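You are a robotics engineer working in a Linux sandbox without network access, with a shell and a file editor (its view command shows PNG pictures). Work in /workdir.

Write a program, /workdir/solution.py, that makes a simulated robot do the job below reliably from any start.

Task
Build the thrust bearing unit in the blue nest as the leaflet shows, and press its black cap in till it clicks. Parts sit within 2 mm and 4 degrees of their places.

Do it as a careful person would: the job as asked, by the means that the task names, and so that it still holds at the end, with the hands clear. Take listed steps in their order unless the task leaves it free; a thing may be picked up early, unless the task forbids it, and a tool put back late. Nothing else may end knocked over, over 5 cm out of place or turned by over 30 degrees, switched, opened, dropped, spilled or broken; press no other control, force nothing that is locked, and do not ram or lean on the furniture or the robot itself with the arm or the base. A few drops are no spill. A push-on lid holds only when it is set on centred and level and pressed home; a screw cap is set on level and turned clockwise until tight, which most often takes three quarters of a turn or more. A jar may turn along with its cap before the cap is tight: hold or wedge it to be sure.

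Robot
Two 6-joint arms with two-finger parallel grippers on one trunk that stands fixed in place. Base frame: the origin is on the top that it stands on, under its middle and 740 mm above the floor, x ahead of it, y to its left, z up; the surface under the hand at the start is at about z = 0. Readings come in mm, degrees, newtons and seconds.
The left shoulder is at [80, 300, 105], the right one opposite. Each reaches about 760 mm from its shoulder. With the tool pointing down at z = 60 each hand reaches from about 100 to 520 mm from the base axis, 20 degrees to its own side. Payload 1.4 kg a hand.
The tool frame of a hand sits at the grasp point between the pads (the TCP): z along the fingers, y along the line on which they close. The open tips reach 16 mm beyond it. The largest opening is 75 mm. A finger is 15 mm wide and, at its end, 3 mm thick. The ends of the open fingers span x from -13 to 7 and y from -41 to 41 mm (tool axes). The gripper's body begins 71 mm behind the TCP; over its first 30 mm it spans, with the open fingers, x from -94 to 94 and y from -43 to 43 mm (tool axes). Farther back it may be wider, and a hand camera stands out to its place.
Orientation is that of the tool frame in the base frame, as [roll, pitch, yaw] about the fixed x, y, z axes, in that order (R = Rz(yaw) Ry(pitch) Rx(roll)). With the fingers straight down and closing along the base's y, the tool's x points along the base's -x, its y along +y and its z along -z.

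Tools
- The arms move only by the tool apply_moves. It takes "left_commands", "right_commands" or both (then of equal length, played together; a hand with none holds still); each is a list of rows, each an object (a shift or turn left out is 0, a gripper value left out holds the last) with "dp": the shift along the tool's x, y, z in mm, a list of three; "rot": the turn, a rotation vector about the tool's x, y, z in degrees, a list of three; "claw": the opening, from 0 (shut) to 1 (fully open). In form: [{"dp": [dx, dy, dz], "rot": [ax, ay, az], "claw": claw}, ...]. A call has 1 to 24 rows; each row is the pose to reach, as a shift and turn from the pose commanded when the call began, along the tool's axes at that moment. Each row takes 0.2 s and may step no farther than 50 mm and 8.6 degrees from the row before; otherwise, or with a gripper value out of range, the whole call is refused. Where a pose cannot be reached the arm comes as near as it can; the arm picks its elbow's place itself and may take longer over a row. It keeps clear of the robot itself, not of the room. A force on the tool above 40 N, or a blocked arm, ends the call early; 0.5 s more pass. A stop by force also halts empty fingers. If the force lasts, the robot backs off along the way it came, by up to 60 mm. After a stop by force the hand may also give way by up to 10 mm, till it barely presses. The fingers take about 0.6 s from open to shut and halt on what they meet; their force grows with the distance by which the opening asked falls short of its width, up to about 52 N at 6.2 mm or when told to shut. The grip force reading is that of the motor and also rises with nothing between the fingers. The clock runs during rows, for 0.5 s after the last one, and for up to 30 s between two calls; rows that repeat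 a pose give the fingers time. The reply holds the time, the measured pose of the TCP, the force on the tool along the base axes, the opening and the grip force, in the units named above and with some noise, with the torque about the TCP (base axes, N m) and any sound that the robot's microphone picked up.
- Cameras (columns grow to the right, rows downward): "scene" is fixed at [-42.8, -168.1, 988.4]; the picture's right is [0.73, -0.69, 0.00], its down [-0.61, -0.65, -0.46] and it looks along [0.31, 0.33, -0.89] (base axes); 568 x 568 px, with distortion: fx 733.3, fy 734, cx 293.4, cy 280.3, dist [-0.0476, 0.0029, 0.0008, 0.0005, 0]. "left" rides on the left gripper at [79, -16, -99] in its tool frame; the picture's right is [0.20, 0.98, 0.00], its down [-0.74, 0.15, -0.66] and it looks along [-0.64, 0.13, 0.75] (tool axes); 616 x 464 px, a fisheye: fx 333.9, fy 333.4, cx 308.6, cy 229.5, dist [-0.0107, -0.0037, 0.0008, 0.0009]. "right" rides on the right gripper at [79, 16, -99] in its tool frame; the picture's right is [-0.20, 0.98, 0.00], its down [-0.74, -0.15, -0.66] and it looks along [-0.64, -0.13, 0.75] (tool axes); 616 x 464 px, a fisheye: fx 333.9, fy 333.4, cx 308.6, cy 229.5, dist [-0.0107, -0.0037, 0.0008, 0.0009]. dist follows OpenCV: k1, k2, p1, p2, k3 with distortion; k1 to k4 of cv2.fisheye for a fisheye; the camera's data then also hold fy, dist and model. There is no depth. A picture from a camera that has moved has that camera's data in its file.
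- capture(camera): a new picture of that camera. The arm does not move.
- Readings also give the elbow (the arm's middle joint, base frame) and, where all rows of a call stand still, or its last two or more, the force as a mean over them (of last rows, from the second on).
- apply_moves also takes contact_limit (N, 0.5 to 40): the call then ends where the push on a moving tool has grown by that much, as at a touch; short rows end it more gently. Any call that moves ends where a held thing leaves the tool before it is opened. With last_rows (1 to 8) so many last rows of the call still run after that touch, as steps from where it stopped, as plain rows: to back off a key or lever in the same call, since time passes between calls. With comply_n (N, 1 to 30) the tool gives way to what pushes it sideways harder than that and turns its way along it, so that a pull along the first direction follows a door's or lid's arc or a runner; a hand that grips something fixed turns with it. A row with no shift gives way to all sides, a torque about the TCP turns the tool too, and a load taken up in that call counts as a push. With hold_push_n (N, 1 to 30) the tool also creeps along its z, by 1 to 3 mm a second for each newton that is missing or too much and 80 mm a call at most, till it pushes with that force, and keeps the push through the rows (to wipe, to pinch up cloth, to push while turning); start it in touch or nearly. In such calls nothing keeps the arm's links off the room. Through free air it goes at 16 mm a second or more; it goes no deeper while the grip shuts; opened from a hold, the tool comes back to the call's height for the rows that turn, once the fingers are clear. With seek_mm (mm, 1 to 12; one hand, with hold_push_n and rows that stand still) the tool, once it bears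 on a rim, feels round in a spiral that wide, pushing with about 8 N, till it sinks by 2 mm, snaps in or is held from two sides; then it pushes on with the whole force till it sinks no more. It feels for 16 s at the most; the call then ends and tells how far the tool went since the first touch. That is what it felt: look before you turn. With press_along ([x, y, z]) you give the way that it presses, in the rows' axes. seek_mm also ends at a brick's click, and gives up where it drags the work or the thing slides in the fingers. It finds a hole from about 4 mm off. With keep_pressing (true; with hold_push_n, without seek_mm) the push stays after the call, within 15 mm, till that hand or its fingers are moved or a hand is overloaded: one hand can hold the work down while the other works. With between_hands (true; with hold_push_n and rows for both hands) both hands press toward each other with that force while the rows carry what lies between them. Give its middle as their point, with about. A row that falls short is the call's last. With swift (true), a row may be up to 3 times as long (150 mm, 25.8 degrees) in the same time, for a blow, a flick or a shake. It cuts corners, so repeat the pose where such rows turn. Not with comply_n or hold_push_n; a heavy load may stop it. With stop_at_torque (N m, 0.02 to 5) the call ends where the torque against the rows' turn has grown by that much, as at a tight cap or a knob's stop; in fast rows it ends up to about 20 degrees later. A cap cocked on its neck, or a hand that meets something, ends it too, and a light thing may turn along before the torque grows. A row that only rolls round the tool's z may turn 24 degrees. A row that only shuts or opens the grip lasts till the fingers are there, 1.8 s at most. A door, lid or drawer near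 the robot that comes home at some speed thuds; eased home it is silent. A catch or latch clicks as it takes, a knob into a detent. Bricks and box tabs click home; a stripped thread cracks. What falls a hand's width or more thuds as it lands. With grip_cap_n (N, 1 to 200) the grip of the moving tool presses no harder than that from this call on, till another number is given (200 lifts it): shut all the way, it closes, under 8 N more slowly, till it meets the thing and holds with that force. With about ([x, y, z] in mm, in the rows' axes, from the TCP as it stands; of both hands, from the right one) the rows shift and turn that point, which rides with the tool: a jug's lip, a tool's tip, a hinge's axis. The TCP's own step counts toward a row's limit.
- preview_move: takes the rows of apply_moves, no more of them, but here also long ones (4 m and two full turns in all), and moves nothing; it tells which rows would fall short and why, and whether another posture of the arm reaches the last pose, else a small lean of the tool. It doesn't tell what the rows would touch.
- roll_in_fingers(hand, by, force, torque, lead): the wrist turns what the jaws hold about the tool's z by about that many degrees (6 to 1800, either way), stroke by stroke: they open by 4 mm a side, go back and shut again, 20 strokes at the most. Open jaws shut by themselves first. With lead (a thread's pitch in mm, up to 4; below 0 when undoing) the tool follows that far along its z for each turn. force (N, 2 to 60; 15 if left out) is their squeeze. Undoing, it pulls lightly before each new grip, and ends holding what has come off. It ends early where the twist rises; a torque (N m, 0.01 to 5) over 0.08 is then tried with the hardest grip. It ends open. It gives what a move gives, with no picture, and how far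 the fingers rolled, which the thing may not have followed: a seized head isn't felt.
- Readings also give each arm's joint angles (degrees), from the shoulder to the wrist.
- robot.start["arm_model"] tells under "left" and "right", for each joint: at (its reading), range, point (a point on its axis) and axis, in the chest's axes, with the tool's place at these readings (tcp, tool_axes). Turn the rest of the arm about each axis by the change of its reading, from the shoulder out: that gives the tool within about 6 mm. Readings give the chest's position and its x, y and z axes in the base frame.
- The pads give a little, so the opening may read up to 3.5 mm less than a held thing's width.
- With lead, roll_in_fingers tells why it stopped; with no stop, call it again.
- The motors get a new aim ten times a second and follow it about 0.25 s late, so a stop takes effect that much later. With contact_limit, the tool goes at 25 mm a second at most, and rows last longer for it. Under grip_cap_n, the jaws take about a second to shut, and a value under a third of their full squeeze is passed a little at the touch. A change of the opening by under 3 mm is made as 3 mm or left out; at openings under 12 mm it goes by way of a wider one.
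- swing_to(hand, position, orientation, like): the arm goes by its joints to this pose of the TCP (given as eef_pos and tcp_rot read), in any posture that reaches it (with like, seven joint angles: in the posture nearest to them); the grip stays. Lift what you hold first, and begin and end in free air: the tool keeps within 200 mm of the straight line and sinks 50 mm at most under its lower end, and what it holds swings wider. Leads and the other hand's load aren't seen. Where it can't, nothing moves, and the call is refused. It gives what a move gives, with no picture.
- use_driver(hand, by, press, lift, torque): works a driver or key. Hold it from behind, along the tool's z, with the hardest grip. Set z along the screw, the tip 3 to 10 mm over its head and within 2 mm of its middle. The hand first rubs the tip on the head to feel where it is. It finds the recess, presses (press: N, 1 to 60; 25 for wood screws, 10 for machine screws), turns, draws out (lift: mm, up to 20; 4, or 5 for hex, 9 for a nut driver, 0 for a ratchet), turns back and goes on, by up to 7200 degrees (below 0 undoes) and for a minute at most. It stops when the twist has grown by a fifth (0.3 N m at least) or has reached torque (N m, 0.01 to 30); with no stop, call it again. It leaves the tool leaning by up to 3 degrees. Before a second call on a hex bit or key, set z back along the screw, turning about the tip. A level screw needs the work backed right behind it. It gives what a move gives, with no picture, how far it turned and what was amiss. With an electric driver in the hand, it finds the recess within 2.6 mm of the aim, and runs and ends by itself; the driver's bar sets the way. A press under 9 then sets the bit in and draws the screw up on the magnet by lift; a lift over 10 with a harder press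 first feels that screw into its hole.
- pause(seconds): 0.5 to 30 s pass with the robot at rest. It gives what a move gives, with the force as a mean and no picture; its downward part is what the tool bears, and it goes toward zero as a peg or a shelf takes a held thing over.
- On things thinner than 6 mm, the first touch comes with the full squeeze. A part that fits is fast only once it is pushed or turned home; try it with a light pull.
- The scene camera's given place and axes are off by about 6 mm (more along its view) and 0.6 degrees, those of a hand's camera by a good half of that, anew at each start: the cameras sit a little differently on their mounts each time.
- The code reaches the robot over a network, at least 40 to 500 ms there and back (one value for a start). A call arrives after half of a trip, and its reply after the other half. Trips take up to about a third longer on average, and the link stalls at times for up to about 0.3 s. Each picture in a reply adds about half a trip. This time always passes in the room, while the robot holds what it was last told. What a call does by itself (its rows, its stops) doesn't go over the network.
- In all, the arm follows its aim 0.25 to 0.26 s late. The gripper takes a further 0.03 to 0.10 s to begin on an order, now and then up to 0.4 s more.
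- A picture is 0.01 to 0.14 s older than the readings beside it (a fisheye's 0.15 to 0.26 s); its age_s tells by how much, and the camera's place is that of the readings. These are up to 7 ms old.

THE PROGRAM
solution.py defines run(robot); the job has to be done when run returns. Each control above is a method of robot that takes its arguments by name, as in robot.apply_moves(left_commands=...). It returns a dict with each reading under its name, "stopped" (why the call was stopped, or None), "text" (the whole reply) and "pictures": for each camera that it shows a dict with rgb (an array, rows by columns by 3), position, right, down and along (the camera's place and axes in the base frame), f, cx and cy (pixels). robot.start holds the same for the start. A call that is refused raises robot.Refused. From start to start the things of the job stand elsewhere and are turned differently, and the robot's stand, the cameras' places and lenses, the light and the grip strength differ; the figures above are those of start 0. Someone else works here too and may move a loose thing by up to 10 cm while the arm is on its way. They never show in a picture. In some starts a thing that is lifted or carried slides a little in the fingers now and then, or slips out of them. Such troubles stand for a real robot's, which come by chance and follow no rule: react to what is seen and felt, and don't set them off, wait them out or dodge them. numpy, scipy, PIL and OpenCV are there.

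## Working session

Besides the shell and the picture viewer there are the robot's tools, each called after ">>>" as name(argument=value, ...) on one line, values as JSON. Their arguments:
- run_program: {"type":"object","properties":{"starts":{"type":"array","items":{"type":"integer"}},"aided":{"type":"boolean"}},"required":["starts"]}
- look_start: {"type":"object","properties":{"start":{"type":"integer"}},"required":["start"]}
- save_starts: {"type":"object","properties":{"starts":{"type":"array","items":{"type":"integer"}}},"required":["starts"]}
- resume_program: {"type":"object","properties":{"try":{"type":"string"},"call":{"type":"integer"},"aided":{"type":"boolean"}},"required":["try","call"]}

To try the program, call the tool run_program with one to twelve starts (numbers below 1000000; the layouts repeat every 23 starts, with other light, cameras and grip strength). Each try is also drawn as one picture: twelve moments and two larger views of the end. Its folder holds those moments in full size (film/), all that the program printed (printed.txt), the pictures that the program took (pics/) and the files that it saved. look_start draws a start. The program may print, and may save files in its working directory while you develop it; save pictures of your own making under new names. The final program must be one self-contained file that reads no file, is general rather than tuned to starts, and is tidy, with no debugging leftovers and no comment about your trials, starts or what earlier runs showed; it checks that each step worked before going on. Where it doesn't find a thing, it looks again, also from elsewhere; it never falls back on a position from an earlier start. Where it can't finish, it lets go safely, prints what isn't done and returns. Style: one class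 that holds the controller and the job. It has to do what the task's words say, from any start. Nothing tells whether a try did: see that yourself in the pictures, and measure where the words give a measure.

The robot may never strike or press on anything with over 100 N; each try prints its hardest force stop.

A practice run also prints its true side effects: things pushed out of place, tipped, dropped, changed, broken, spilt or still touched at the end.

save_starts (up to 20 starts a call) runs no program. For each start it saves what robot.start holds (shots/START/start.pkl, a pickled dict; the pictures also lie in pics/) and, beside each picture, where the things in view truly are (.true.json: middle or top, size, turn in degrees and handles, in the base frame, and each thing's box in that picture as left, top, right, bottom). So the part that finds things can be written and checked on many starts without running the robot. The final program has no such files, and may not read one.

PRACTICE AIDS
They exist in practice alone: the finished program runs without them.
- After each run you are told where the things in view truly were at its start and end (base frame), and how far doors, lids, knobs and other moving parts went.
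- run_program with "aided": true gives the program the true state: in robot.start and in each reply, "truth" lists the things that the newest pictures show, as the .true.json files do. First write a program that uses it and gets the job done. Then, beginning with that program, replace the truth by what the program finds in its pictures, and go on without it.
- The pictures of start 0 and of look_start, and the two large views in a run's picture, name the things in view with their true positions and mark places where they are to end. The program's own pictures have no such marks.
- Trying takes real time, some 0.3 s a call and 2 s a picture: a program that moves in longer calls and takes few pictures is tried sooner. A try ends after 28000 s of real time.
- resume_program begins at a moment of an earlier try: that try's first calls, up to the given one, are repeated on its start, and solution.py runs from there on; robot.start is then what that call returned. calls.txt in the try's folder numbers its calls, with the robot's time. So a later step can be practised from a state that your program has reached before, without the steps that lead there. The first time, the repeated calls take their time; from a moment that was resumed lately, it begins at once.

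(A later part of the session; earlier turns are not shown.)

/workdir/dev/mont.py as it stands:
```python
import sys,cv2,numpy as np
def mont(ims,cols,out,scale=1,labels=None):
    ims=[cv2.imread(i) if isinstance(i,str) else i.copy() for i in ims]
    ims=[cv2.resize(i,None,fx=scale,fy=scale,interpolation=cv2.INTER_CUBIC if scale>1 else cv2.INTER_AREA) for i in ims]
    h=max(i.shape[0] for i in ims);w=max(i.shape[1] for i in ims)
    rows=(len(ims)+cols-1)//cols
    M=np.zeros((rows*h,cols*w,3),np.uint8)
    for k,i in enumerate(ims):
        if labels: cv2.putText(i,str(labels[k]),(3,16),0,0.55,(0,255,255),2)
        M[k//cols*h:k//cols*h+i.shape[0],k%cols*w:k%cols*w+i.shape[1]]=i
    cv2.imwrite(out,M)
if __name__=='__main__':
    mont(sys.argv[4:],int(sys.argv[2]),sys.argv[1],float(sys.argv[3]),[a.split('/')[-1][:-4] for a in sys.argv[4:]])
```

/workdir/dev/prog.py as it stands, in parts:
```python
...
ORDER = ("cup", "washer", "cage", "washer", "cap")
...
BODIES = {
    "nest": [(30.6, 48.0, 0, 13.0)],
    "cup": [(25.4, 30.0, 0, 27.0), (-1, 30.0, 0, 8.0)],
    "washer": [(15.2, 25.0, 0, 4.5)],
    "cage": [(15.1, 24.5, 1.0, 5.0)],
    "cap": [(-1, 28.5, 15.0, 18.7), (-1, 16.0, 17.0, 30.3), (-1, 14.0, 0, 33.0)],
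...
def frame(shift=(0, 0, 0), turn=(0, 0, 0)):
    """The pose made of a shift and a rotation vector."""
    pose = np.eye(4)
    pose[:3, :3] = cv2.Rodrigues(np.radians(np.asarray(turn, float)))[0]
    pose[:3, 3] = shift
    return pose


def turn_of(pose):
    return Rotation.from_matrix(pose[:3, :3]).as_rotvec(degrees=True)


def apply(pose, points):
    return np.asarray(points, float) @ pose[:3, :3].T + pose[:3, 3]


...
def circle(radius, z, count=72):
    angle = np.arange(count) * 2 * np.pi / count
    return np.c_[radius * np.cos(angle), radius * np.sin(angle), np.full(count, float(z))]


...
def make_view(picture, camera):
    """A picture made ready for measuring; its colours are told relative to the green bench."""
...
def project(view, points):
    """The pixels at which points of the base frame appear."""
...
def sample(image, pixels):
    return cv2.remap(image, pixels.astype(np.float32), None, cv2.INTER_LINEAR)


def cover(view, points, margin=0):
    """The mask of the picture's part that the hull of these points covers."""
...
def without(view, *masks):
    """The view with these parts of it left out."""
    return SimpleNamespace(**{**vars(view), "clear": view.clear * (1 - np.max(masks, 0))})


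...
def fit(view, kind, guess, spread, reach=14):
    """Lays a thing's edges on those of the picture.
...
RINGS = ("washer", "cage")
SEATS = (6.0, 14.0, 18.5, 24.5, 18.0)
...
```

>>> run_program(starts=[10,13,0], aided=true)

```text
start 10: the program ran to its end; ended at 518 s after 318 calls; force stops 0; side effects: none; picture: runs/014_start10/film.png
truly, at the start (base frame, mm): plated bearing cup middle [206.0, -210.0, 14.0], turned 174.0 degrees; bearing washer middle [366.0, 138.0, 24.0], turned -62.0 degrees; roller cage middle [295.0, 272.0, 25.0], turned -62.0 degrees; bearing washer middle [331.0, 205.0, 24.0], turned -62.0 degrees; dust cap middle [332.0, -177.0, 17.0], turned 162.0 degrees; peg board middle [331.0, 205.0, 13.0], turned -62.0 degrees; leaflet middle [588.0, -10.0, 133.0], turned -88.0 degrees
truly, at the end (base frame, mm): plated bearing cup middle [280.0, 0.0, 20.0], turned 166.0 degrees; bearing washer middle [280.0, 0.0, 16.0], turned -90.0 degrees; roller cage middle [280.0, -1.0, 22.0], turned -109.0 degrees; bearing washer middle [280.0, -1.0, 27.0], turned -96.0 degrees; dust cap middle [280.0, 0.0, 34.0], turned -168.0 degrees; peg board middle [331.0, 205.0, 13.0], turned -62.0 degrees
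 [ 0.4  -0.12 -0.  ]
    fit#148 nest sup 0.89 at [278.85  -6.21   0.53] tilt [2.96 0.17] d [-0.25  0.18 -0.12] [-0.07 -0.07  0.08]
    fit#149 cup sup 0.62 at [278.42  -6.53   6.53] tilt [2.95 0.17] d [-0.34  0.74 -0.03] [-0.02 -0.   -0.  ]
REL c281 cap before [ 1.61 -0.18  3.95] [-0.57 -2.72  0.03] [-0.4, -1.5, -1.1]
REL c282 cap down [  0.49  -0.26 -11.25] [-0.57 -0.51  0.05] [-0.4, -1.1, 4.1]
  c283 jaws (39.0,) 38.9 0.0 moved [-0.36  0.26 -0.78]
  c284 glide right [281.4  -4.7  85. ] miss [ 0.2  0.1 -1.4] dq [-0.    0.27 -0.07 -0.   -0.   -0.1 ]
  c285 jaws (75.0,) 74.8 0.1 moved [ 0.  -0.   0.1]
  c287 glide right [282.09  -4.83 105.06] miss [0.01 0.93 2.54] dq [ 0.09 -0.2  -0.32  0.12 -0.04 -0.17]
    fit#150 nest sup 0.81 at [277.51  -6.84   0.55] tilt [ 2.97 -0.07] d [-0.64  1.34 -0.06] [ 0.01 -0.24 -0.13]
    fit#151 cup sup 0.28 at [277.97  -6.61   6.55] tilt [ 2.97 -0.07] d [ 0.23 -0.15  0.02] [ 0.  0. -0.]
    fit#152 cap sup 0.66 at [278.4   -6.72  17.78] tilt [ 2.7  -0.06] d [-0.16  0.07 -0.77] [-0.23 -0.15 -0.  ]
  c291 glide right [280.75  -5.65 105.08] miss [-0.05  0.25 -2.78] dq [ 0.1   0.43  0.03 -0.08  0.14 -0.07]
    fit#153 nest sup 0.85 at [277.55  -6.27   0.78] tilt [ 2.94 -0.09] d [ 0.57 -0.02  0.23] [-0.03 -0.02  0.14]
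    fit#154 cup sup 0.26 at [278.09  -6.1    6.78] tilt [ 2.94 -0.09] d [ 0.18 -0.23  0.02] [ 0.  0. -0.]
  c295 jaws (0,) 0.0 42.5 moved [ 0.34  0.13 -0.11]
  c296 glide right [282.5   -5.28  79.1 ] miss [-0.3  -0.02 -2.1 ] dq [ 0.06  0.5  -0.21  0.23  0.07  0.06]
  c300 settle 4 calls miss [ 0.18 -0.15  1.9 ] rot [ 0.33 -0.08 -0.09]
PRESS 10 [-3.26 -0.65 52.05]
PRESS 15 [-3.28 -0.31 52.33]
  c304 FORCE [0.4, 1.2, 12.1] [281.5, -6.6, 68.2] [178.0, 6.2, -126.7]
PRESS 20 [-3.46 -0.58 52.04]
  c306 FORCE [0.1, 1.3, 15.7] [281.6, -7.3, 67.4] [178.1, 6.0, -126.8]
   !call 307 apply_moves None ['heard: snap']
PRESS 25 [-2.91 -0.95 51.17]
  c308 FORCE [0.7, 1.1, 21.2] [281.9, -6.8, 66.3] [178.0, 6.0, -126.8]
PRESS 30 [-2.78 -0.62 50.96]
  c310 FORCE [1.6, -0.7, 25.6] [280.4, -7.9, 64.3] [178.1, 5.6, -126.6]
PRESS 35 [-3.17 -0.3  51.13]
  c312 FORCE [1.5, 0.8, 28.5] [280.4, -8.5, 60.5] [178.1, 5.0, -126.7]
  c314 jaws (8.0,) 8.1 0.1 moved [-0.33  0.21 -0.76]
  c315 glide right [282.7  -6.3  85. ] miss [-0.5 -0.3 -1.2] dq [ 0.04  0.29 -0.12  0.23  0.   -0.06]
  c316 jaws (75.0,) 75.1 0.1 moved [-0.02  0.14  0.01]
  c317 glide right [ 229.99 -298.32  125.  ] miss [-1.79  0.42  1.2 ] dq [ 0.19 -0.67  0.18  0.2   0.11  0.26]

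start 13: the program ran to its end; ended at 488 s after 367 calls; force stops 0; side effects: tu cap is still touched; picture: runs/014_start13/film.png
truly, at the start (base frame, mm): plated bearing cup middle [368.0, -195.0, 14.0], turned -34.0 degrees; bearing washer middle [387.0, 144.0, 24.0], turned -85.0 degrees; roller cage middle [372.0, 296.0, 25.0], turned -85.0 degrees; bearing washer middle [379.0, 220.0, 24.0], turned -85.0 degrees; dust cap middle [187.0, -117.0, 17.0], turned 52.0 degrees; peg board middle [379.0, 220.0, 13.0], turned -85.0 degrees; leaflet middle [564.0, 28.0, 133.0], turned -90.0 degrees
truly, at the end (base frame, mm): plated bearing cup middle [280.0, 0.0, 20.0], turned 3.0 degrees; bearing washer middle [280.0, 0.0, 16.0], turned -114.0 degrees; roller cage middle [280.0, 0.0, 26.0], turned -139.0 degrees; bearing washer middle [279.0, 0.0, 21.0], turned -127.0 degrees; dust cap middle [179.0, -112.0, 17.0], turned 51.0 degrees; peg board middle [380.0, 221.0, 13.0], turned -85.0 degrees; leaflet middle [564.0, 28.0, 133.0], turned -90.0 degrees
 176.2  -103.97   74.24] miss [-0.6  -0.33  0.16] dq [ 0.15  0.   -0.02  0.16  0.15  0.23]
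    fit#149 washer sup 0.60 at [ 173.83 -105.85   34.93] tilt [-2.18 -2.55] d [-1.11  1.42 -3.48] [0.57 1.58 0.  ]
  c334 glide right [ 174.97 -103.58   50.59] miss [-1.27 -1.12  0.41] dq [ 0.08 -0.08  0.05  0.34 -0.    0.29]
    fit#150 washer sup 0.60 at [ 172.87 -106.84   32.44] tilt [-1.22 -1.86] d [-1.5   0.24 -2.41] [ 0.4   1.12 -0.  ]
  c336 settle 1 calls miss [-0.23  0.42  0.23] rot [ 0.48 -0.48  0.3 ]
    fit#151 washer sup 0.61 at [ 172.54 -106.92   32.  ] tilt [-1.04 -1.67] d [-0.27  0.22 -0.42] [0.04 0.26 0.  ]
  c338 jaws (0,) 30.7 57.6 moved [-0.31  0.07 -0.11]
TROUBLE the fingers missed the washer
  c339 jaws (38.7,) 38.6 0.1 moved [ 0.12 -0.19  0.  ]
  c340 glide right [ 174.1 -103.9   85. ] miss [1.1 0.5 1.2] dq [-0.07  0.17 -0.45  0.28  0.1  -0.17]
  c341 jaws (75.0,) 74.8 0.1 moved [ 0.02 -0.36  0.  ]
  c342 glide right [ 229.99 -297.88  125.  ] miss [-0.39  1.28  0.8 ] dq [ 0.35 -0.36  0.04  0.02  0.01  0.37]
PLAN c348 washer [ 178.  -107.5   22. ] right lean -4 twist 0 dip 12 previews 2
  c349 glide right [ 179.8  -104.57   97.49] miss [ 0.    1.97 -0.59] dq [ 0.15  0.01  0.03 -0.44 -0.11  0.14]
    fit#152 washer sup 0.66 at [ 173.27 -104.61   37.8 ] tilt [-3.09 -3.32] d [-19.17   3.71  39.23] [-0.2  -0.58  0.  ]
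    fit#153 washer sup 0.66 at [ 173.23 -104.66   37.91] tilt [-3.02 -3.25] d [-9.08  2.87 16.59] [-0.18 -0.49  0.  ]
PLAN c353 washer [ 173.27 -104.61   37.8 ] right lean -4 twist 0 dip 12 previews 2
  c354 glide right [ 174.15 -102.55   98.51] miss [ 0.05  0.45 -0.61] dq [ 0.23 -0.15  0.24 -0.37  0.29  0.13]
    fit#154 washer sup 0.61 at [ 171.92 -104.41   38.14] tilt [-3.49 -3.72] d [-0.57  1.22  0.41] [-0.09 -0.56  0.  ]
  c356 glide right [ 172.67 -102.44   73.87] miss [0.03 0.94 0.03] dq [ 0.15  0.34 -0.32  0.15  0.12  0.2 ]
    fit#155 washer sup 0.59 at [ 171.08 -103.47   35.05] tilt [-2.   -2.78] d [ 0.02  1.27 -3.09] [0.68 1.62 0.  ]
  c358 glide right [ 172.22 -101.24   50.72] miss [-1.22 -0.76 -0.72] dq [ 0.28 -0.21  0.4  -0.18  0.22  0.3 ]
    fit#156 washer sup 0.61 at [ 169.93 -105.21   32.32] tilt [-1.21 -2.1 ] d [-2.24 -0.05 -2.61] [0.26 1.01 0.  ]
  c365 settle 6 calls miss [0.01 0.42 0.03] rot [ 0.67 -0.57  0.06]
    fit#157 washer sup 0.60 at [ 169.94 -105.3    31.92] tilt [-0.94 -1.83] d [-0.09 -0.06 -0.39] [0.07 0.37 0.  ]
  c367 jaws (0,) 30.7 55.8 moved [-0.24  0.59 -0.11]
TROUBLE the fingers missed the washer

start 0: the program ran to its end; ended at 530 s after 415 calls; force stops 0; side effects: none; picture: runs/014_start0/film.png
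truly, at the start (base frame, mm): plated bearing cup middle [132.0, 50.0, 14.0], turned 102.0 degrees; bearing washer middle [304.0, 173.0, 24.0], turned -104.0 degrees; roller cage middle [342.0, 320.0, 25.0], turned -104.0 degrees; bearing washer middle [323.0, 246.0, 24.0], turned -104.0 degrees; dust cap middle [305.0, -42.0, 17.0], turned -23.0 degrees; peg board middle [323.0, 246.0, 13.0], turned -104.0 degrees; leaflet middle [532.0, 167.0, 133.0], turned -84.0 degrees
truly, at the end (base frame, mm): plated bearing cup middle [280.0, 50.0, 20.0], turned 127.0 degrees; bearing washer middle [280.0, 50.0, 16.0], turned -126.0 degrees; roller cage middle [280.0, 49.0, 22.0], turned 143.0 degrees; bearing washer middle [280.0, 50.0, 27.0], turned -28.0 degrees; dust cap middle [280.0, 50.0, 34.0], turned -11.0 degrees; peg board middle [323.0, 246.0, 13.0], turned -104.0 degrees; leaflet middle [538.0, 167.0, 133.0], turned -85.0 degrees
.15  0.  ]
    fit#165 nest sup 0.75 at [282.6   53.28   2.99] tilt [-0.61 -0.33] d [ 0.04  0.32 -0.24] [ 0.08  0.   -0.04]
    fit#166 cup sup 0.68 at [281.96  52.7    8.94] tilt [-0.62 -0.34] d [-0.56  0.57 -0.03] [-0.01 -0.01 -0.  ]
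REL c381 cap before [ 1.09 -0.4   3.48] [-0.28 -2.63 -0.16] [-0.3, -0.1, 0.4]
REL c382 cap down [ -0.51   0.83 -10.63] [-0.27 -0.83 -0.05] [-0.6, -1.1, 2.5]
  c383 jaws (39.0,) 39.0 0.5 moved [0.12 0.59 0.68]
  c384 glide right [279.6  52.8  85. ] miss [-0.1 -0.5 -5.3] dq [-0.02  0.19  0.9  -0.8  -0.01 -0.02]
  c385 jaws (75.0,) 75.0 0.2 moved [ 0.08 -0.27  0.09]
  c387 glide right [281.93  52.72 107.71] miss [0.37 2.98 4.29] dq [ 0.11 -0.08 -0.82  0.1  -0.13  0.07]
    fit#167 nest sup 0.77 at [282.08  52.83   3.2 ] tilt [-0.36 -0.47] d [-0.46  0.51  0.22] [ 0.26 -0.14 -0.09]
    fit#168 cup sup 0.29 at [281.7   52.66   9.19] tilt [-0.36 -0.48] d [-0.13  0.35 -0.01] [-0. -0. -0.]
    fit#169 cap sup 0.72 at [281.61  52.51  21.87] tilt [-0.12  0.01] d [-0.05 -0.02  0.68] [-0.05  0.53  0.  ]
  c391 glide right [281.61  52.16 107.92] miss [-0.41  1.54  1.18] dq [ 0.14  0.07 -0.37  0.09 -0.02  0.16]
    fit#170 nest sup 0.76 at [282.42  52.63   3.22] tilt [-0.3  -0.42] d [-0.2  -0.34  0.02] [ 0.05  0.05 -0.13]
    fit#171 cup sup 0.27 at [282.14  52.48   9.21] tilt [-0.3  -0.43] d [-0.11  0.24 -0.01] [-0. -0.  0.]
  c395 jaws (0,) 0.0 39.6 moved [-0.01  0.36  0.  ]
  c396 glide right [282.37  52.92  81.67] miss [-1.77  0.08 -0.47] dq [ 0.24 -0.2   0.42 -0.2   0.07  0.02]
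  c397 settle 1 calls miss [-0.76  0.49 -0.17] rot [ 0.31 -0.28 -0.31]
PRESS 10 [-3.35  1.37 51.96]
PRESS 15 [-3.22  0.98 52.26]
  c401 FORCE [0.9, 0.9, 12.5] [280.2, 52.3, 70.2] [-179.7, 9.1, -121.9]
PRESS 20 [-3.34  1.37 52.46]
   !call 403 apply_moves None ['heard: snap']
  c403 FORCE [0.5, 1.7, 17.7] [279.8, 52.8, 68.9] [-179.7, 9.0, -121.8]
PRESS 25 [-3.14  2.14 51.46]
  c405 FORCE [-0.5, 0.5, 22.9] [279.3, 52.6, 68.1] [-179.7, 8.8, -121.7]
PRESS 30 [-2.9   1.94 50.96]
  c407 FORCE [-0.2, -0.9, 26.4] [278.8, 51.3, 65.4] [-179.7, 8.3, -121.8]
PRESS 35 [-3.36  1.18 51.17]
  c409 FORCE [0.3, 1.1, 31.3] [278.5, 50.7, 61.7] [-179.7, 7.8, -121.8]
  c411 jaws (8.0,) 8.0 0.1 moved [-0.01  0.31 -0.51]
  c412 glide right [280.   53.1  85. ] miss [-0.5 -1.  -4.4] dq [-0.01  0.03  0.96 -0.69 -0.   -0.01]
  c413 jaws (75.0,) 75.0 0.1 moved [-0.09 -0.17  0.12]
  c414 glide right [ 229.99 -298.23  125.  ] miss [ 0.51 -2.07  2.2 ] dq [-0.27 -0.34 -0.32  0.16  0.39 -0.17]
```

```bash
cd /workdir/runs; for r in 014_start10 014_start13 014_start0; do echo == $r; grep -E "^(PLAN|TROUBLE|REL)|!call" $r/printed.txt | cut -c1-200; done
```

```text
== 014_start10
PLAN c21 cup [ 202.  -206.5    0. ] right lean 4 twist -30 dip 2 previews 8
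PLAN c35 cup [ 202.25 -211.83   -3.11] right lean 4 twist 30 dip 2 previews 7
REL c81 cup before [ 0.88 -0.11  4.33] [-1.13 -3.7   0.53] [0.8, 0.0, -2.5]
REL c82 cup down [ 0.07 -0.44 -8.18] [-1.23 -2.1   0.48] [-1.2, -2.2, 1.9]
PLAN c97 washer [368.5 144.5  22. ] left lean 0 twist 0 dip 12 previews 3
PLAN c107 washer [363.46 137.79  20.26] left lean 0 twist 0 dip 12 previews 3
REL c142 washer before [2.66 0.03 8.98] [  0.39 -14.27  -0.24] [0.2, 0.5, -1.4]
REL c143 washer down [1.22 0.23 0.07] [  0.38 -12.87  -0.3 ] [-1.8, 2.8, 1.6]
PLAN c157 cage [289.  267.5  22. ] left lean -4 twist 0 dip 12 previews 2
PLAN c162 cage [290.45 269.97  22.61] left lean -4 twist 0 dip 12 previews 2
REL c189 cage before [2.89 0.07 7.53] [  0.16 -14.96  -0.3 ] [0.3, 1.9, -1.0]
REL c190 cage down [1.95 0.3  0.89] [  0.16 -13.86  -0.26] [-1.6, 2.3, 3.1]
PLAN c204 washer [332.5 212.   22. ] left lean -4 twist 0 dip 12 previews 2
PLAN c209 washer [326.78 203.71  20.62] left lean -4 twist 0 dip 12 previews 2
REL c233 washer before [ 2.24 -0.26  6.81] [ -0.45 -13.97  -0.24] [0.7, -0.1, 0.1]
REL c234 washer down [ 1.17 -0.47 -0.45] [ -0.45 -12.77  -0.2 ] [-1.6, 2.7, 2.8]
PLAN c248 cap [ 332.5 -172.     0. ] right lean 4 twist 0 dip 2 previews 2
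PLAN c253 cap [ 328.26 -179.3    -2.74] right lean 4 twist 0 dip 2 previews 2
REL c281 cap before [ 1.61 -0.18  3.95] [-0.57 -2.72  0.03] [-0.4, -1.5, -1.1]
REL c282 cap down [  0.49  -0.26 -11.25] [-0.57 -0.51  0.05] [-0.4, -1.1, 4.1]
   !call 307 apply_moves None ['heard: snap']
== 014_start13
PLAN c15 cup [ 358.  -185.5    0. ] right lean 4 twist 0 dip 2 previews 2
PLAN c24 cup [ 375.39 -188.36   -0.96] right lean 4 twist 0 dip 2 previews 2
   !call 36 apply_moves stopped in row 6 (right hand): the held thing left the tool; the commanded pose is now the measured one ['stopped in row 6 (right hand): the held thing left the tool; the comma
TROUBLE stopped in row 6 (right hand): the held thing left the tool; the commanded pose is now the measured one
PLAN c45 cup [ 359.5 -199.     0. ] right lean 4 twist 0 dip 2 previews 2
PLAN c50 cup [ 374.84 -201.34   -0.94] right lean 4 twist 0 dip 2 previews 2
REL c86 cup before [1.8  0.38 4.43] [ 0.78 -3.1   0.09] [-0.1, 1.1, -2.9]
REL c87 cup down [-1.1   0.16 -9.15] [ 0.87 -1.3   0.11] [-1.4, -0.5, 1.8]
PLAN c104 washer [382.  147.5  22. ] left lean 0 twist 0 dip 12 previews 5
PLAN c114 washer [382.79 136.76  20.32] left lean 0 twist 0 dip 12 previews 3
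   !call 150 apply_moves stopped in row 4 (left hand): the held thing left the tool; the commanded pose is now the measured one ['stopped in row 4 (left hand): the held thing left the tool; the comman
TROUBLE stopped in row 4 (left hand): the held thing left the tool; the commanded pose is now the measured one
PLAN c160 washer [374.5 221.   22. ] left lean -4 twist 0 dip 12 previews 2
PLAN c165 washer [377.13 214.8   19.95] left lean -4 twist 0 dip 12 previews 2
   !call 180 apply_moves stopped in row 6 (left hand): the held thing left the tool; the commanded pose is now the measured one ['stopped in row 6 (left hand): the held thing left the tool; the comman
TROUBLE stopped in row 6 (left hand): the held thing left the tool; the commanded pose is now the measured one
PLAN c190 washer [374.5 222.5  22. ] left lean -4 twist 0 dip 12 previews 2
PLAN c195 washer [377.36 216.17  20.01] left lean -4 twist 0 dip 12 previews 2
REL c220 washer before [ 2.94 -0.38  7.86] [  0.06 -13.73  -0.17] [0.1, 0.7, -1.3]
REL c221 washer down [1.21 0.97 0.75] [  0.07 -12.54   0.03] [-1.8, 2.1, 4.3]
PLAN c235 cage [376.  297.5  22. ] left lean -4 twist 0 dip 12 previews 2
PLAN c240 cage [371.73 292.14  21.89] left lean -4 twist 0 dip 12 previews 2
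REL c273 cage before [ 2.76 -0.64  8.06] [  1.44 -13.04  -0.71] [0.7, -1.0, -0.6]
REL c274 cage down [ 1.41 -0.5   0.56] [  1.45 -11.94  -0.64] [-1.1, 1.2, 3.3]
PLAN c288 washer [ 182.5 -112.    22. ] right lean -4 twist 0 dip 12 previews 2
PLAN c293 washer [ 178.71 -108.41   37.57] right lean -4 twist 0 dip 12 previews 2
TROUBLE the fingers missed the washer
PLAN c324 washer [ 179.5 -109.    22. ] right lean -4 twist 0 dip 12 previews 2
PLAN c329 washer [ 175.67 -106.57   37.8 ] right lean -4 twist 0 dip 12 previews 2
TROUBLE the fingers missed the washer
PLAN c348 washer [ 178.  -107.5   22. ] right lean -4 twist 0 dip 12 previews 2
PLAN c353 washer [ 173.27 -104.61   37.8 ] right lean -4 twist 0 dip 12 previews 2
TROUBLE the fingers missed the washer
== 014_start0
PLAN c15 cup [140.5  57.5   0. ] left lean 4 twist 0 dip 2 previews 2
PLAN c24 cup [130.16  41.52   0.92] left lean 4 twist 0 dip 2 previews 2
REL c71 cup before [ 1.99 -0.56  3.63] [ 0.27 -4.65 -0.08] [-0.1, -0.1, -2.4]
REL c72 cup down [-0.21 -0.28 -7.96] [ 0.37 -2.85 -0.05] [-0.7, 1.6, 1.3]
PLAN c87 washer [314.5 179.   22. ] left lean -4 twist -30 dip 12 previews 3
PLAN c92 washer [304.59 169.41  19.36] left lean -4 twist 0 dip 12 previews 2
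REL c120 washer before [ 3.59 -0.3   7.2 ] [ -0.   -16.52   0.47] [-0.1, -0.7, -0.6]
REL c121 washer down [ 2.08 -0.08 -0.93] [ -0.11 -15.12   0.49] [-0.5, 1.0, 1.9]
PLAN c137 cage [343.  318.5  22. ] left lean -4 twist 60 dip 12 previews 4
PLAN c142 cage [341.48 319.06  21.94] left lean -4 twist 60 dip 12 previews 2
REL c165 cage before [ 3.07 -0.38  7.73] [ -0.18 -14.37  -0.09] [-0.1, -1.1, -0.9]
REL c166 cage down [1.41 0.3  0.84] [ -0.27 -13.17   0.02] [-0.9, 0.5, 3.5]
PLAN c180 washer [335.5 252.5  22. ] left lean -4 twist 0 dip 12 previews 2
PLAN c185 washer [323.27 245.56  18.9 ] left lean -4 twist 0 dip 12 previews 2
   !call 198 apply_moves stopped in row 5 (left hand): the held thing left the tool; the commanded pose is now the measured one ['stopped in row 5 (left hand): the held thing left the tool; the comman
TROUBLE stopped in row 5 (left hand): the held thing left the tool; the commanded pose is now the measured one
PLAN c207 washer [373. 221.  22.] left lean -4 twist 0 dip 12 previews 2
PLAN c212 washer [370.76 218.84  -1.29] left lean -4 twist 0 dip 12 previews 2
TROUBLE the washer is not where it was expected
PLAN c224 washer [398.5 164.   22. ] left lean 0 twist 0 dip 12 previews 3
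PLAN c231 washer [398.76 162.88  -3.9 ] left lean 20 twist 0 dip -12 previews 4
REL c330 washer before [2.32 0.66 6.45] [ 0.67 -4.47 -0.13] [1.1, 0.6, 0.0]
REL c331 washer down [-0.29  1.57 -3.58] [ 0.58 -2.57  0.09] [-1.2, 1.6, 1.3]
PLAN c346 cap [311.5 -35.5   0. ] right lean 8 twist 0 dip 2 previews 3
PLAN c355 cap [306.96 -40.     1.54] right lean 8 twist 0 dip 2 previews 2
REL c381 cap before [ 1.09 -0.4   3.48] [-0.28 -2.63 -0.16] [-0.3, -0.1, 0.4]
REL c382 cap down [ -0.51   0.83 -10.63] [-0.27 -0.83 -0.05] [-0.6, -1.1, 2.5]
   !call 403 apply_moves None ['heard: snap']
```

```bash
cd /workdir/runs; awk '/PLAN c185/,/PLAN c346/' 014_start0/printed.txt | grep -v -E "nest sup|cup sup" | cut -c1-150; echo; awk '/PLAN c114/,/PLAN c190/' 014_start13/printed.txt | grep -E "HELD|jaws|call|settle|glide" | cut -c1-120
```

```text
PLAN c185 washer [323.27 245.56  18.9 ] left lean -4 twist 0 dip 12 previews 2
  c186 glide left [326.67 245.31  79.4 ] miss [ 0.93  0.39 -1.5 ] dq [ 0.08  0.52 -0.23  0.02 -0.05 -0.01]
    fit#89 washer sup 0.74 at [322.99 244.32  20.41] tilt [0.26 1.4 ] d [ 0.79 -1.06  1.48] [0.07 0.27 0.  ]
  c188 glide left [326.42 243.98  55.9 ] miss [0.18 0.22 0.3 ] dq [ 0.    0.24 -0.32  0.32 -0.04  0.15]
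    fit#90 washer sup 0.73 at [322.23 244.48  20.89] tilt [0.4  0.78] d [-0.61 -0.48  0.47] [ 0.3   0.56 -0.  ]
  c190 glide left [325.7  243.98  36.36] miss [-0.3   0.42  0.34] dq [ 0.19 -0.13  0.08  0.02  0.16 -0.12]
    fit#91 washer sup 0.76 at [321.82 244.94  20.49] tilt [-0.23  0.78] d [-0.62 -0.01 -0.4 ] [ 0.47 -0.41  0.  ]
  c192 settle 1 calls miss [ 0.29 -0.41  0.15] rot [ 0.39  0.78 -0.23]
    fit#92 washer sup 0.76 at [322.23 244.64  20.57] tilt [-0.31  0.48] d [0.5  0.12 0.07] [ 0.26  0.18 -0.  ]
  c194 jaws (0,) 48.2 52.2 moved [ 0.02  0.1  -0.  ]
  c195 glide left [325.55 244.28  46.1 ] miss [ 0.35  0.22 -0.8 ] dq [ 0.07  0.3  -0.15  0.05  0.   -0.03]
  c196 glide left [325.5  244.06  86.08] miss [ 0.1   1.34 -0.88] dq [ 0.26 -0.    0.21 -0.2  -0.01  0.11]
    fit#93 washer sup 0.66 at [322.48 245.84  70.07] tilt [-0.21 -0.55] d [ 0.18 -0.1   0.38] [ 0.98  0.31 -0.  ]
  HELD washer [ 0.18 -0.1   0.38] [ 0.98  0.31 -0.  ]
   !call 198 apply_moves stopped in row 5 (left hand): the held thing left the tool; the commanded pose is now the measured one ['stopped in row 5 (le
TROUBLE stopped in row 5 (left hand): the held thing left the tool; the commanded pose is now the measured one
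  c199 jaws (8.0,) 8.0 0.1 moved [ 0.2   0.67 -0.45]
  c200 jaws (75.0,) 75.0 0.0 moved [ 0.02  0.22 -0.11]
  c201 glide left [229.99 298.14 125.  ] miss [-1.69 -0.64 -0.3 ] dq [-0.26 -0.66  0.51 -0.15 -0.11 -0.29]
    fit#94 fingers sup 0.99 at [-2.58 -3.12  6.19] tilt [0.03 0.07] d [-2.58 -3.12  6.19] [-0.07  0.03  0.04]
PLAN c207 washer [373. 221.  22.] left lean -4 twist 0 dip 12 previews 2
  c208 glide left [376.33 220.16  97.49] miss [0.37 0.14 1.61] dq [ 0.07 -0.03 -0.34  0.27  0.09  0.11]
    fit#95 washer sup 0.51 at [370.76 218.84  -1.29] tilt [0.58 1.34] d [ 0.85  1.58 -1.28] [-0.24  0.67 -0.  ]
    fit#96 washer sup 0.43 at [325.93 249.84 -15.32] tilt [-0.08  1.62] d [ -1.25   3.6  -15.23] [0.08 0.02 0.  ]
    fit#97 washer sup 0.54 at [302.49 161.36 -13.96] tilt [-0.06  1.53] d [  4.    -4.12 -14.13] [0.13 0.11 0.  ]
    fit#98 washer sup 0.50 at [370.51 218.89  -0.03] tilt [0.51 1.35] d [  9.13   9.95 -22.07] [-0.19  0.62  0.  ]
    fit#99 washer sup 0.42 at [325.91 249.76 -14.54] tilt [-0.03  1.71] d [ -4.94   4.74 -36.36] [-0.01 -0.01  0.  ]
    fit#100 washer sup 0.23 at [336.67 314.46  29.88] tilt [-0.1   1.49] d [-1.46  0.17  7.92] [ 0.18  0.12 -0.  ]
PLAN c212 washer [370.76 218.84  -1.29] left lean -4 twist 0 dip 12 previews 2
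  c213 glide left [374.24 218.33  59.19] miss [1.36 0.77 1.31] dq [ 0.08 -0.4   0.13 -0.36 -0.24 -0.07]
    fit#101 washer sup 0.09 at [369.59 215.14  -1.53] tilt [0.56 1.31] d [ 2.05 -3.28 -0.34] [ 0.04  0.01 -0.  ]
TROUBLE the washer is not where it was expected
  c215 glide left [375.6 219.1  85. ] miss [-0.8  0.5 -3.7] dq [-0.    0.46  0.32 -0.18 -0.11 -0.  ]
  c216 jaws (75.0,) 75.0 0.1 moved [-0.11  0.44  0.18]
  c217 glide left [229.99 298.14 125.  ] miss [ 0.51 -0.84  0.6 ] dq [-0.26 -0.25 -0.   -0.14 -0.   -0.09]
PLAN c224 washer [398.5 164.   22. ] left lean 0 twist 0 dip 12 previews 3
  c225 glide left [400.82 163.07  97.7 ] miss [1.48 0.63 2.6 ] dq [ 0.24  0.11 -0.79  0.49  0.2   0.25]
    fit#102 washer sup 0.73 at [398.9  162.88  -4.27] tilt [0.53 1.28] d [ 0.91  1.06 -4.28] [-0.16  0.68 -0.  ]
    fit#103 washer sup 0.26 at [459.34 253.34   1.46] tilt [0.6  1.27] d [3.74 7.13 1.51] [-0.2   0.73 -0.  ]
    fit#104 washer sup 0.73 at [398.76 162.88  -3.9 ] tilt [0.79 1.3 ] d [  8.45   6.25 -25.98] [-0.37  0.84 -0.  ]
    fit#105 washer sup 0.21 at [474.1  178.14  28.14] tilt [-0.3   1.82] d [-4.94 -3.53  6.19] [ 0.12 -0.27  0.  ]
    fit#106 washer sup 0.22 at [444.2  239.29  29.71] tilt [-0.6   1.69] d [ 5.83 -0.78  7.57] [ 0.43 -0.36 -0.  ]
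PLAN c231 washer [398.76 162.88  -3.9 ] left lean 20 twist 0 dip -12 previews 4
  c232 glide left [396.87 164.09  56.85] miss [ 1.23  1.41 -2.15] dq [ 0.18  0.79 -0.6   0.45 -0.23 -0.11]
    fit#107 washer sup 0.85 at [398.93 162.68  -0.03] tilt [-0.49  1.05] d [ 0.3  -0.1   3.86] [ 1.13 -0.65 -0.  ]
  c234 glide left [396.69 163.82  35.67] miss [ 0.91 -0.52 -1.17] dq [ 0.13  0.34 -0.15 -0.14  0.31 -0.11]
    fit#108 washer sup 0.82 at [398.41 162.69   0.5 ] tilt [-1.13  0.58] d [-0.34 -0.39  0.54] [ 0.8  -0.06  0.  ]
  c236 glide left [396.   163.7   16.18] miss [-1.7   0.4   2.32] dq [ 0.09 -0.19 -0.42  1.08  0.27 -0.05]
    fit#109 washer sup 0.78 at [398.68 162.39  -0.27] tilt [-1.44  0.74] d [ 0.39 -0.   -0.77] [ 0.12 -0.32  0.  ]
  c247 settle 10 calls miss [-1.71  1.86  3.15] rot [ 0.28  0.91 -0.43]
    fit#110 washer sup 0.81 at [399.2  163.55  -0.35] tilt [-1.51  0.87] d [-0.55  1.15 -0.09] [-0.03 -0.15  0.  ]
  c258 settle 10 calls miss [-2.13  0.04  3.  ] rot [-0.    2.03 -0.12]
    fit#111 washer sup 0.79 at [399.09 162.94  -0.55] tilt [-1.61  0.82] d [ 0.39 -0.49 -0.2 ] [ 0.11 -0.03 -0.  ]
  c269 settle 10 calls miss [-1.19  0.03  2.97] rot [0.21 6.5  0.21]
    fit#112 washer sup 0.76 at [398.87 162.61  -0.74] tilt [-1.52  0.84] d [ 0.09 -0.38 -0.2 ] [-0.08  0.04 -0.  ]
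  c271 jaws (0,) 48.0 51.8 moved [ 0.27 -0.25 -0.28]
  c272 glide left [396.13 163.55  28.5 ] miss [-3.03  0.85 -4.7 ] dq [-0.01  0.46  0.43  0.01  0.09 -0.01]
  c273 glide left [396.35 163.7   64.92] miss [-1.45  0.9  -3.62] dq [ 0.07  0.36  0.29 -0.03  0.03 -0.1 ]
    fit#113 washer sup 0.51 at [397.02 163.58  43.65] tilt [-5.35  2.2 ] d [-0.26 -0.07 -1.95] [ 0.24 -4.69  0.  ]
  HELD washer [-0.26 -0.07 -1.95] [ 0.24 -4.69  0.  ]
  c275 glide left [281.07  43.45  86.72] miss [-0.77  1.05 -0.42] dq [-0.01 -0.45  0.69 -0.42  0.02  0.31]
    fit#114 washer sup 0.70 at [279.03  45.07  67.45] tilt [ 7.02 -6.22] d [ 1.67  0.03 -1.07] [-0.29 -1.18 -0.  ]
  HELD washer [ 1.48 -0.03 -2.88] [-0.05 -5.87 -0.01]
  c278 glide left [280.96  44.15  60.63] miss [ 0.24 -0.95 -2.03] dq [-0.14  0.15  0.25 -0.54 -0.16 -0.12]
    fit#117 washer sup 0.75 at [280.71  43.51  38.67] tilt [ 5.81 -5.94] d [ 0.82  0.13 -0.85] [ 0.3  -0.91  0.  ]
  HELD washer [ 2.39  0.1  -3.64] [ 0.25 -6.78  0.  ]
  c289 settle 10 calls miss [1.7  1.64 1.  ] rot [-0.71 -1.09 -0.03]
    fit#120 washer sup 0.78 at [280.83  46.46  42.55] tilt [ 5.35 -6.02] d [ 0.38  0.01 -0.37] [ 0.01 -0.24  0.  ]
  HELD washer [ 2.81  0.12 -3.97] [ 0.26 -7.02  0.  ]
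  c300 settle 10 calls miss [ 0.35 -0.72  0.89] rot [ 0.02 -1.52 -0.11]
    fit#123 washer sup 0.76 at [279.41  44.22  43.02] tilt [ 5.99 -5.33] d [-0.29  0.05  0.24] [-0.04  0.09  0.  ]
  HELD washer [ 2.5   0.16 -3.77] [ 0.21 -6.93 -0.  ]
  c311 settle 10 calls miss [-0.68  0.95 -0.74] rot [-0.02 -0.2   0.02]
    fit#126 washer sup 0.74 at [279.15  45.45  40.95] tilt [-2.56  3.68] d [0.7  0.   0.13] [  0.44 -13.64   0.  ]
  HELD washer [ 3.17  0.16 -3.56] [  0.65 -20.57   0.  ]
  c322 settle 10 calls miss [ 0.53  0.18 -0.88] rot [ -0.84 -14.39   0.16]
    fit#129 washer sup 0.74 at [281.5   43.97  40.52] tilt [-3.64  4.43] d [ 0.48  0.11 -0.67] [-0.07 -0.77 -0.  ]
  HELD washer [ 3.86  0.28 -4.01] [  0.59 -21.34  -0.02]
  c329 settle 6 calls miss [ 0.05  0.12 -1.28] rot [ -0.65 -14.88   0.28]
    fit#132 washer sup 0.75 at [280.33  43.66  40.81] tilt [-3.6   4.53] d [ 0.   -0.03 -0.01] [ 0.03 -0.15  0.  ]
  HELD washer [ 3.86  0.25 -4.03] [  0.61 -21.49  -0.01]
REL c330 washer before [2.32 0.66 6.45] [ 0.67 -4.47 -0.13] [1.1, 0.6, 0.0]
REL c331 washer down [-0.29  1.57 -3.58] [ 0.58 -2.57  0.09] [-1.2, 1.6, 1.3]
  c332 jaws (56.0,) 56.0 0.1 moved [-0.25 -0.2  -0.59]
  c333 glide left [279.5  45.6  85. ] miss [ 1.  -0.5 -0.7] dq [ 0.06  0.44 -0.43  0.19  0.    0.06]
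  c334 jaws (75.0,) 75.0 0.1 moved [-0.02  0.5   0.19]
  c336 glide left [280.04  43.93 106.  ] miss [-0.04 -0.83  0.8 ] dq [-0.14  0.05 -0.26  0.12 -0.08  0.  ]
    fit#137 washer sup 0.89 at [279.37  43.89  24.81] tilt [-0.48  1.68] d [ 0.02 -0.44 -0.86] [ 0.37 -0.24  0.  ]
  c339 glide left [229.99 298.14 125.  ] miss [-0.09  1.66 -0.6 ] dq [ 0.3  -0.12  0.21 -0.19 -0.19  0.28]
PLAN c346 cap [311.5 -35.5   0. ] right lean 8 twist 0 dip 2 previews 3

  c115 glide left [385.36 136.71  81.01] miss [0.44 0.39 3.29] dq [ 0.03 -0.43 -0.17  0.16 -0.12 -0.04]
  c117 glide left [385.18 136.99  56.06] miss [0.82 0.51 0.74] dq [ 0.15 -0.05 -0.11  0.02  0.06  0.01]
  c119 glide left [384.9  139.47  36.55] miss [ 1.1  -0.67  0.65] dq [ 0.03  0.15 -0.4   0.14  0.15  0.12]
  c124 settle 4 calls miss [ 0.38 -0.   -0.06] rot [-0.77  0.51  0.44]
  c126 jaws (0,) 48.1 57.8 moved [-0.09  0.04 -0.  ]
  c127 glide left [386.14 142.17  46.58] miss [-1.34  0.23 -4.18] dq [-0.06  0.37  0.48 -0.35 -0.02 -0.06]
  c128 glide left [385.31 141.46  87.  ] miss [-1.51 -0.26 -2.2 ] dq [-0.2   0.1   0.41 -0.13 -0.1   0.12]
  HELD washer [ 0.46  0.15 -0.94] [-0.29 -1.05 -0.  ]
  c130 glide left [271.58  -6.67  85.84] miss [-2.88 -0.33 -4.14] dq [-0.28  0.57  0.14  0.11  0.2  -0.13]
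  HELD washer [ 0.48  0.12 -0.76] [-0.13 -0.74  0.  ]
  c133 glide left [271.98  -5.88  59.15] miss [-2.78  0.78 -2.55] dq [-0.33 -0.03  0.61 -0.21 -0.1   0.07]
  HELD washer [ 0.45  0.18 -0.77] [-0.52 -0.26 -0.  ]
  c144 settle 10 calls miss [ 0.55 -0.71  1.02] rot [-0.9  -0.83  0.84]
  HELD washer [ 0.62  0.12 -0.84] [-0.68 -0.08 -0.  ]
   !call 150 apply_moves stopped in row 4 (left hand): the held thing left the tool; the commanded pose is now the measu
  c151 jaws (14.5,) 14.1 0.0 moved [-0.03 -0.01 -0.1 ]
  c152 glide left [271.   -5.5  85. ] miss [ 0.5  0.5 -2.6] dq [ 0.05  0.69 -0.38  0.39 -0.11  0.06]
  c153 jaws (75.0,) 75.0 0.1 moved [0.07 0.02 0.29]
  c154 glide left [229.99 298.23 125.  ] miss [0.01 0.77 1.  ] dq [ 0.13 -0.56  0.1  -0.14 -0.09  0.14]
  c161 glide left [377.83 220.16  97.49] miss [-1.53  1.74  1.91] dq [ 0.24 -0.37  0.13  0.34  0.08  0.24]
  c166 glide left [380.89 214.83  80.37] miss [-0.19 -1.63 -0.57] dq [-0.22  0.48 -0.48  0.42  0.09 -0.16]
  c168 glide left [380.53 216.4   55.17] miss [ 0.07 -1.3  -0.17] dq [-0.18  0.1  -0.11  0.01  0.03 -0.14]
  c170 glide left [380.2  217.71  36.05] miss [ 0.4  -1.91  0.75] dq [-0.25 -0.22  0.06 -0.22  0.1  -0.07]
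  c177 settle 6 calls miss [-0.28  0.08 -0.16] rot [-1.18  0.78  0.52]
  c179 jaws (0,) 48.1 58.1 moved [-0.05 -0.61 -0.08]
   !call 180 apply_moves stopped in row 6 (left hand): the held thing left the tool; the commanded pose is now the measu
  c181 jaws (27.7,) 27.9 0.0 moved [-0.33 -0.43  0.09]
  c182 glide left [381.7 217.3  85. ] miss [ 0.   0.6 -3.2] dq [ 0.08  0.52  0.08 -0.1  -0.02  0.08]
  c183 jaws (75.0,) 74.8 0.0 moved [ 0.05 -0.11  0.21]
  c184 glide left [229.99 298.23 125.  ] miss [-0.39  0.17 -1.  ] dq [ 0.   -0.56  0.57 -0.51 -0.11 -0.2 ]
```

View /workdir/runs/014_start0/film.png

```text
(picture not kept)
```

```bash
cd /workdir/dev; cat > fl.py <<'E'
"""offline access to saved fits"""
import prog,pickle,glob,sys
from prog import *
from mont import mont
np.set_printoptions(precision=2,suppress=True,linewidth=200)
def load(run):
    return pickle.load(open(f'/workdir/runs/{run}/fits.pkl','rb'))
def view(F):
    lens={**F['lens'],'rgb':cv2.imdecode(F['lens']['rgb'],1)}
    v=make_view(lens,F['camera']);v.clear=np.unpackbits(F['clear'])[:v.clear.size].reshape(v.clear.shape).astype(np.float32);return v
E
cat > c1.py <<'E'
from fl import *
ims=[]
for run in ['014_start10','014_start13','014_start0']:
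    Fs=load(run);k=0
    for F in Fs:
        if F['spread'][0]==.4:
            axis=F['guess']@frame((0,0,-SEATS[k]));v=view(F);v.clear[:]=1;out=[]
            for j,kind in enumerate(ORDER):
                w=without(v, 1 - cover(v, apply(axis, circle(25,33)), -3)) if kind in RINGS else v
                g=axis@frame((0,0,SEATS[j]));p,s=fit(w,kind,g,(.4,.4,1,1,1,.01),8);d=inv(g)@p
                out.append(f'{kind[:3]} {s:.2f} z{d[2,3]:.1f} xy{norm(d[:2,3]):.1f} t{norm(turn_of(d)):.1f}')
            px=project(v,apply(axis,circle(20,SEATS[k]+(8 if k==0 else BODIES[ORDER[k]][0][3]))))[None]
            ok=sample(cover(v, apply(axis, circle(25,33)), -3),px)[0]>.9
            print(k,*out,np.median(sample(v.tone,px)[0][ok],0),sep=' | ')
            c=project(v,apply(axis,(0,0,25)));ims.append(cv2.resize(cv2.getRectSubPix(v.lens['rgb'][...,::-1].copy(),(180,180),tuple(c)),(380,380),interpolation=cv2.INTER_CUBIC));k+=1
mont(ims,5,'v.png')
E
python3 c1.py
```

```text
0 | cup 0.73 z-1.1 xy0.5 t0.8 | was 0.44 z-3.3 xy0.9 t0.8 | cag 0.14 z-0.3 xy0.2 t0.1 | was 0.22 z1.1 xy0.4 t0.1 | cap 0.23 z-1.6 xy0.4 t0.4 | [-0.58  1.03 -0.11]
1 | cup 0.65 z-0.6 xy0.1 t0.1 | was 0.89 z-0.7 xy0.3 t0.5 | cag 0.91 z-3.9 xy1.3 t0.5 | was 0.25 z3.0 xy0.8 t0.4 | cap 0.26 z-1.3 xy0.7 t1.5 | [-0.28  0.05  0.18]
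2 | cup 0.65 z-0.6 xy0.0 t0.3 | was 0.58 z2.0 xy0.3 t1.2 | cag 0.61 z-0.4 xy0.3 t0.3 | was 0.54 z-4.0 xy1.0 t1.1 | cap 0.38 z-1.2 xy0.7 t2.1 | [-0.37  0.53  0.18]
3 | cup 0.63 z-0.8 xy0.1 t0.5 | was 0.26 z-2.3 xy0.7 t0.2 | cag 0.95 z3.5 xy0.3 t2.2 | was 0.97 z-0.9 xy0.4 t0.7 | cap 0.37 z-1.4 xy0.8 t1.6 | [0.02 0.01 0.19]
4 | cup 0.40 z0.8 xy0.2 t2.0 | was 0.04 z0.0 xy0.1 t0.0 | cag 0.11 z1.0 xy0.4 t0.2 | was 0.36 z2.4 xy0.9 t1.1 | cap 0.67 z-0.6 xy0.3 t0.3 | [-0.91  0.01  0.19]
0 | cup 0.74 z-1.3 xy0.4 t0.4 | was 0.41 z-3.3 xy0.9 t0.7 | cag 0.19 z-0.3 xy0.1 t0.1 | was 0.20 z1.1 xy0.3 t0.1 | cap 0.24 z-1.8 xy0.8 t1.3 | [-0.59  1.02 -0.11]
1 | cup 0.67 z-0.7 xy0.1 t0.5 | was 0.89 z2.2 xy0.4 t0.4 | cag 0.92 z-0.9 xy0.6 t0.4 | was 0.90 z-4.9 xy1.2 t1.3 | cap 0.30 z-1.2 xy0.8 t1.7 | [-0.03  0.03  0.17]
2 | cup 0.67 z-0.7 xy0.2 t0.4 | was 0.43 z-2.1 xy0.6 t0.3 | cag 0.75 z3.3 xy0.5 t1.1 | was 0.75 z-0.9 xy0.3 t0.3 | cap 0.40 z-1.2 xy0.8 t1.8 | [-0.14  0.51  0.18]
0 | cup 0.69 z-0.9 xy0.5 t1.0 | was 0.41 z-3.2 xy0.8 t0.6 | cag 0.12 z0.0 xy0.1 t0.1 | was 0.29 z1.2 xy0.3 t0.2 | cap 0.28 z-1.6 xy0.8 t1.7 | [-0.59  0.98 -0.1 ]
1 | cup 0.63 z-0.7 xy0.1 t0.4 | was 0.88 z-0.6 xy0.3 t0.2 | cag 0.91 z-3.6 xy1.2 t0.3 | was 0.84 z-7.1 xy2.0 t2.1 | cap 0.31 z-1.1 xy0.8 t1.6 | [-0.16  0.06  0.18]
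2 | cup 0.59 z-0.4 xy0.1 t0.2 | was 0.61 z2.2 xy0.3 t1.4 | cag 0.57 z-0.6 xy0.5 t0.6 | was 0.66 z-4.2 xy1.4 t0.0 | cap 0.36 z-0.8 xy0.7 t1.5 | [-0.28  0.43  0.18]
3 | cup 0.60 z-0.7 xy0.2 t0.5 | was 0.25 z1.2 xy0.5 t0.1 | cag 0.88 z3.4 xy0.6 t1.9 | was 0.89 z-0.9 xy0.4 t0.4 | cap 0.37 z-1.2 xy0.8 t1.7 | [-0.03  0.02  0.19]
4 | cup 0.35 z0.6 xy0.2 t0.8 | was 0.03 z-0.0 xy0.1 t0.0 | cag 0.06 z-0.1 xy0.1 t0.1 | was 0.10 z0.2 xy0.2 t0.1 | cap 0.72 z0.6 xy0.0 t0.5 | [-0.9   0.01  0.19]
```

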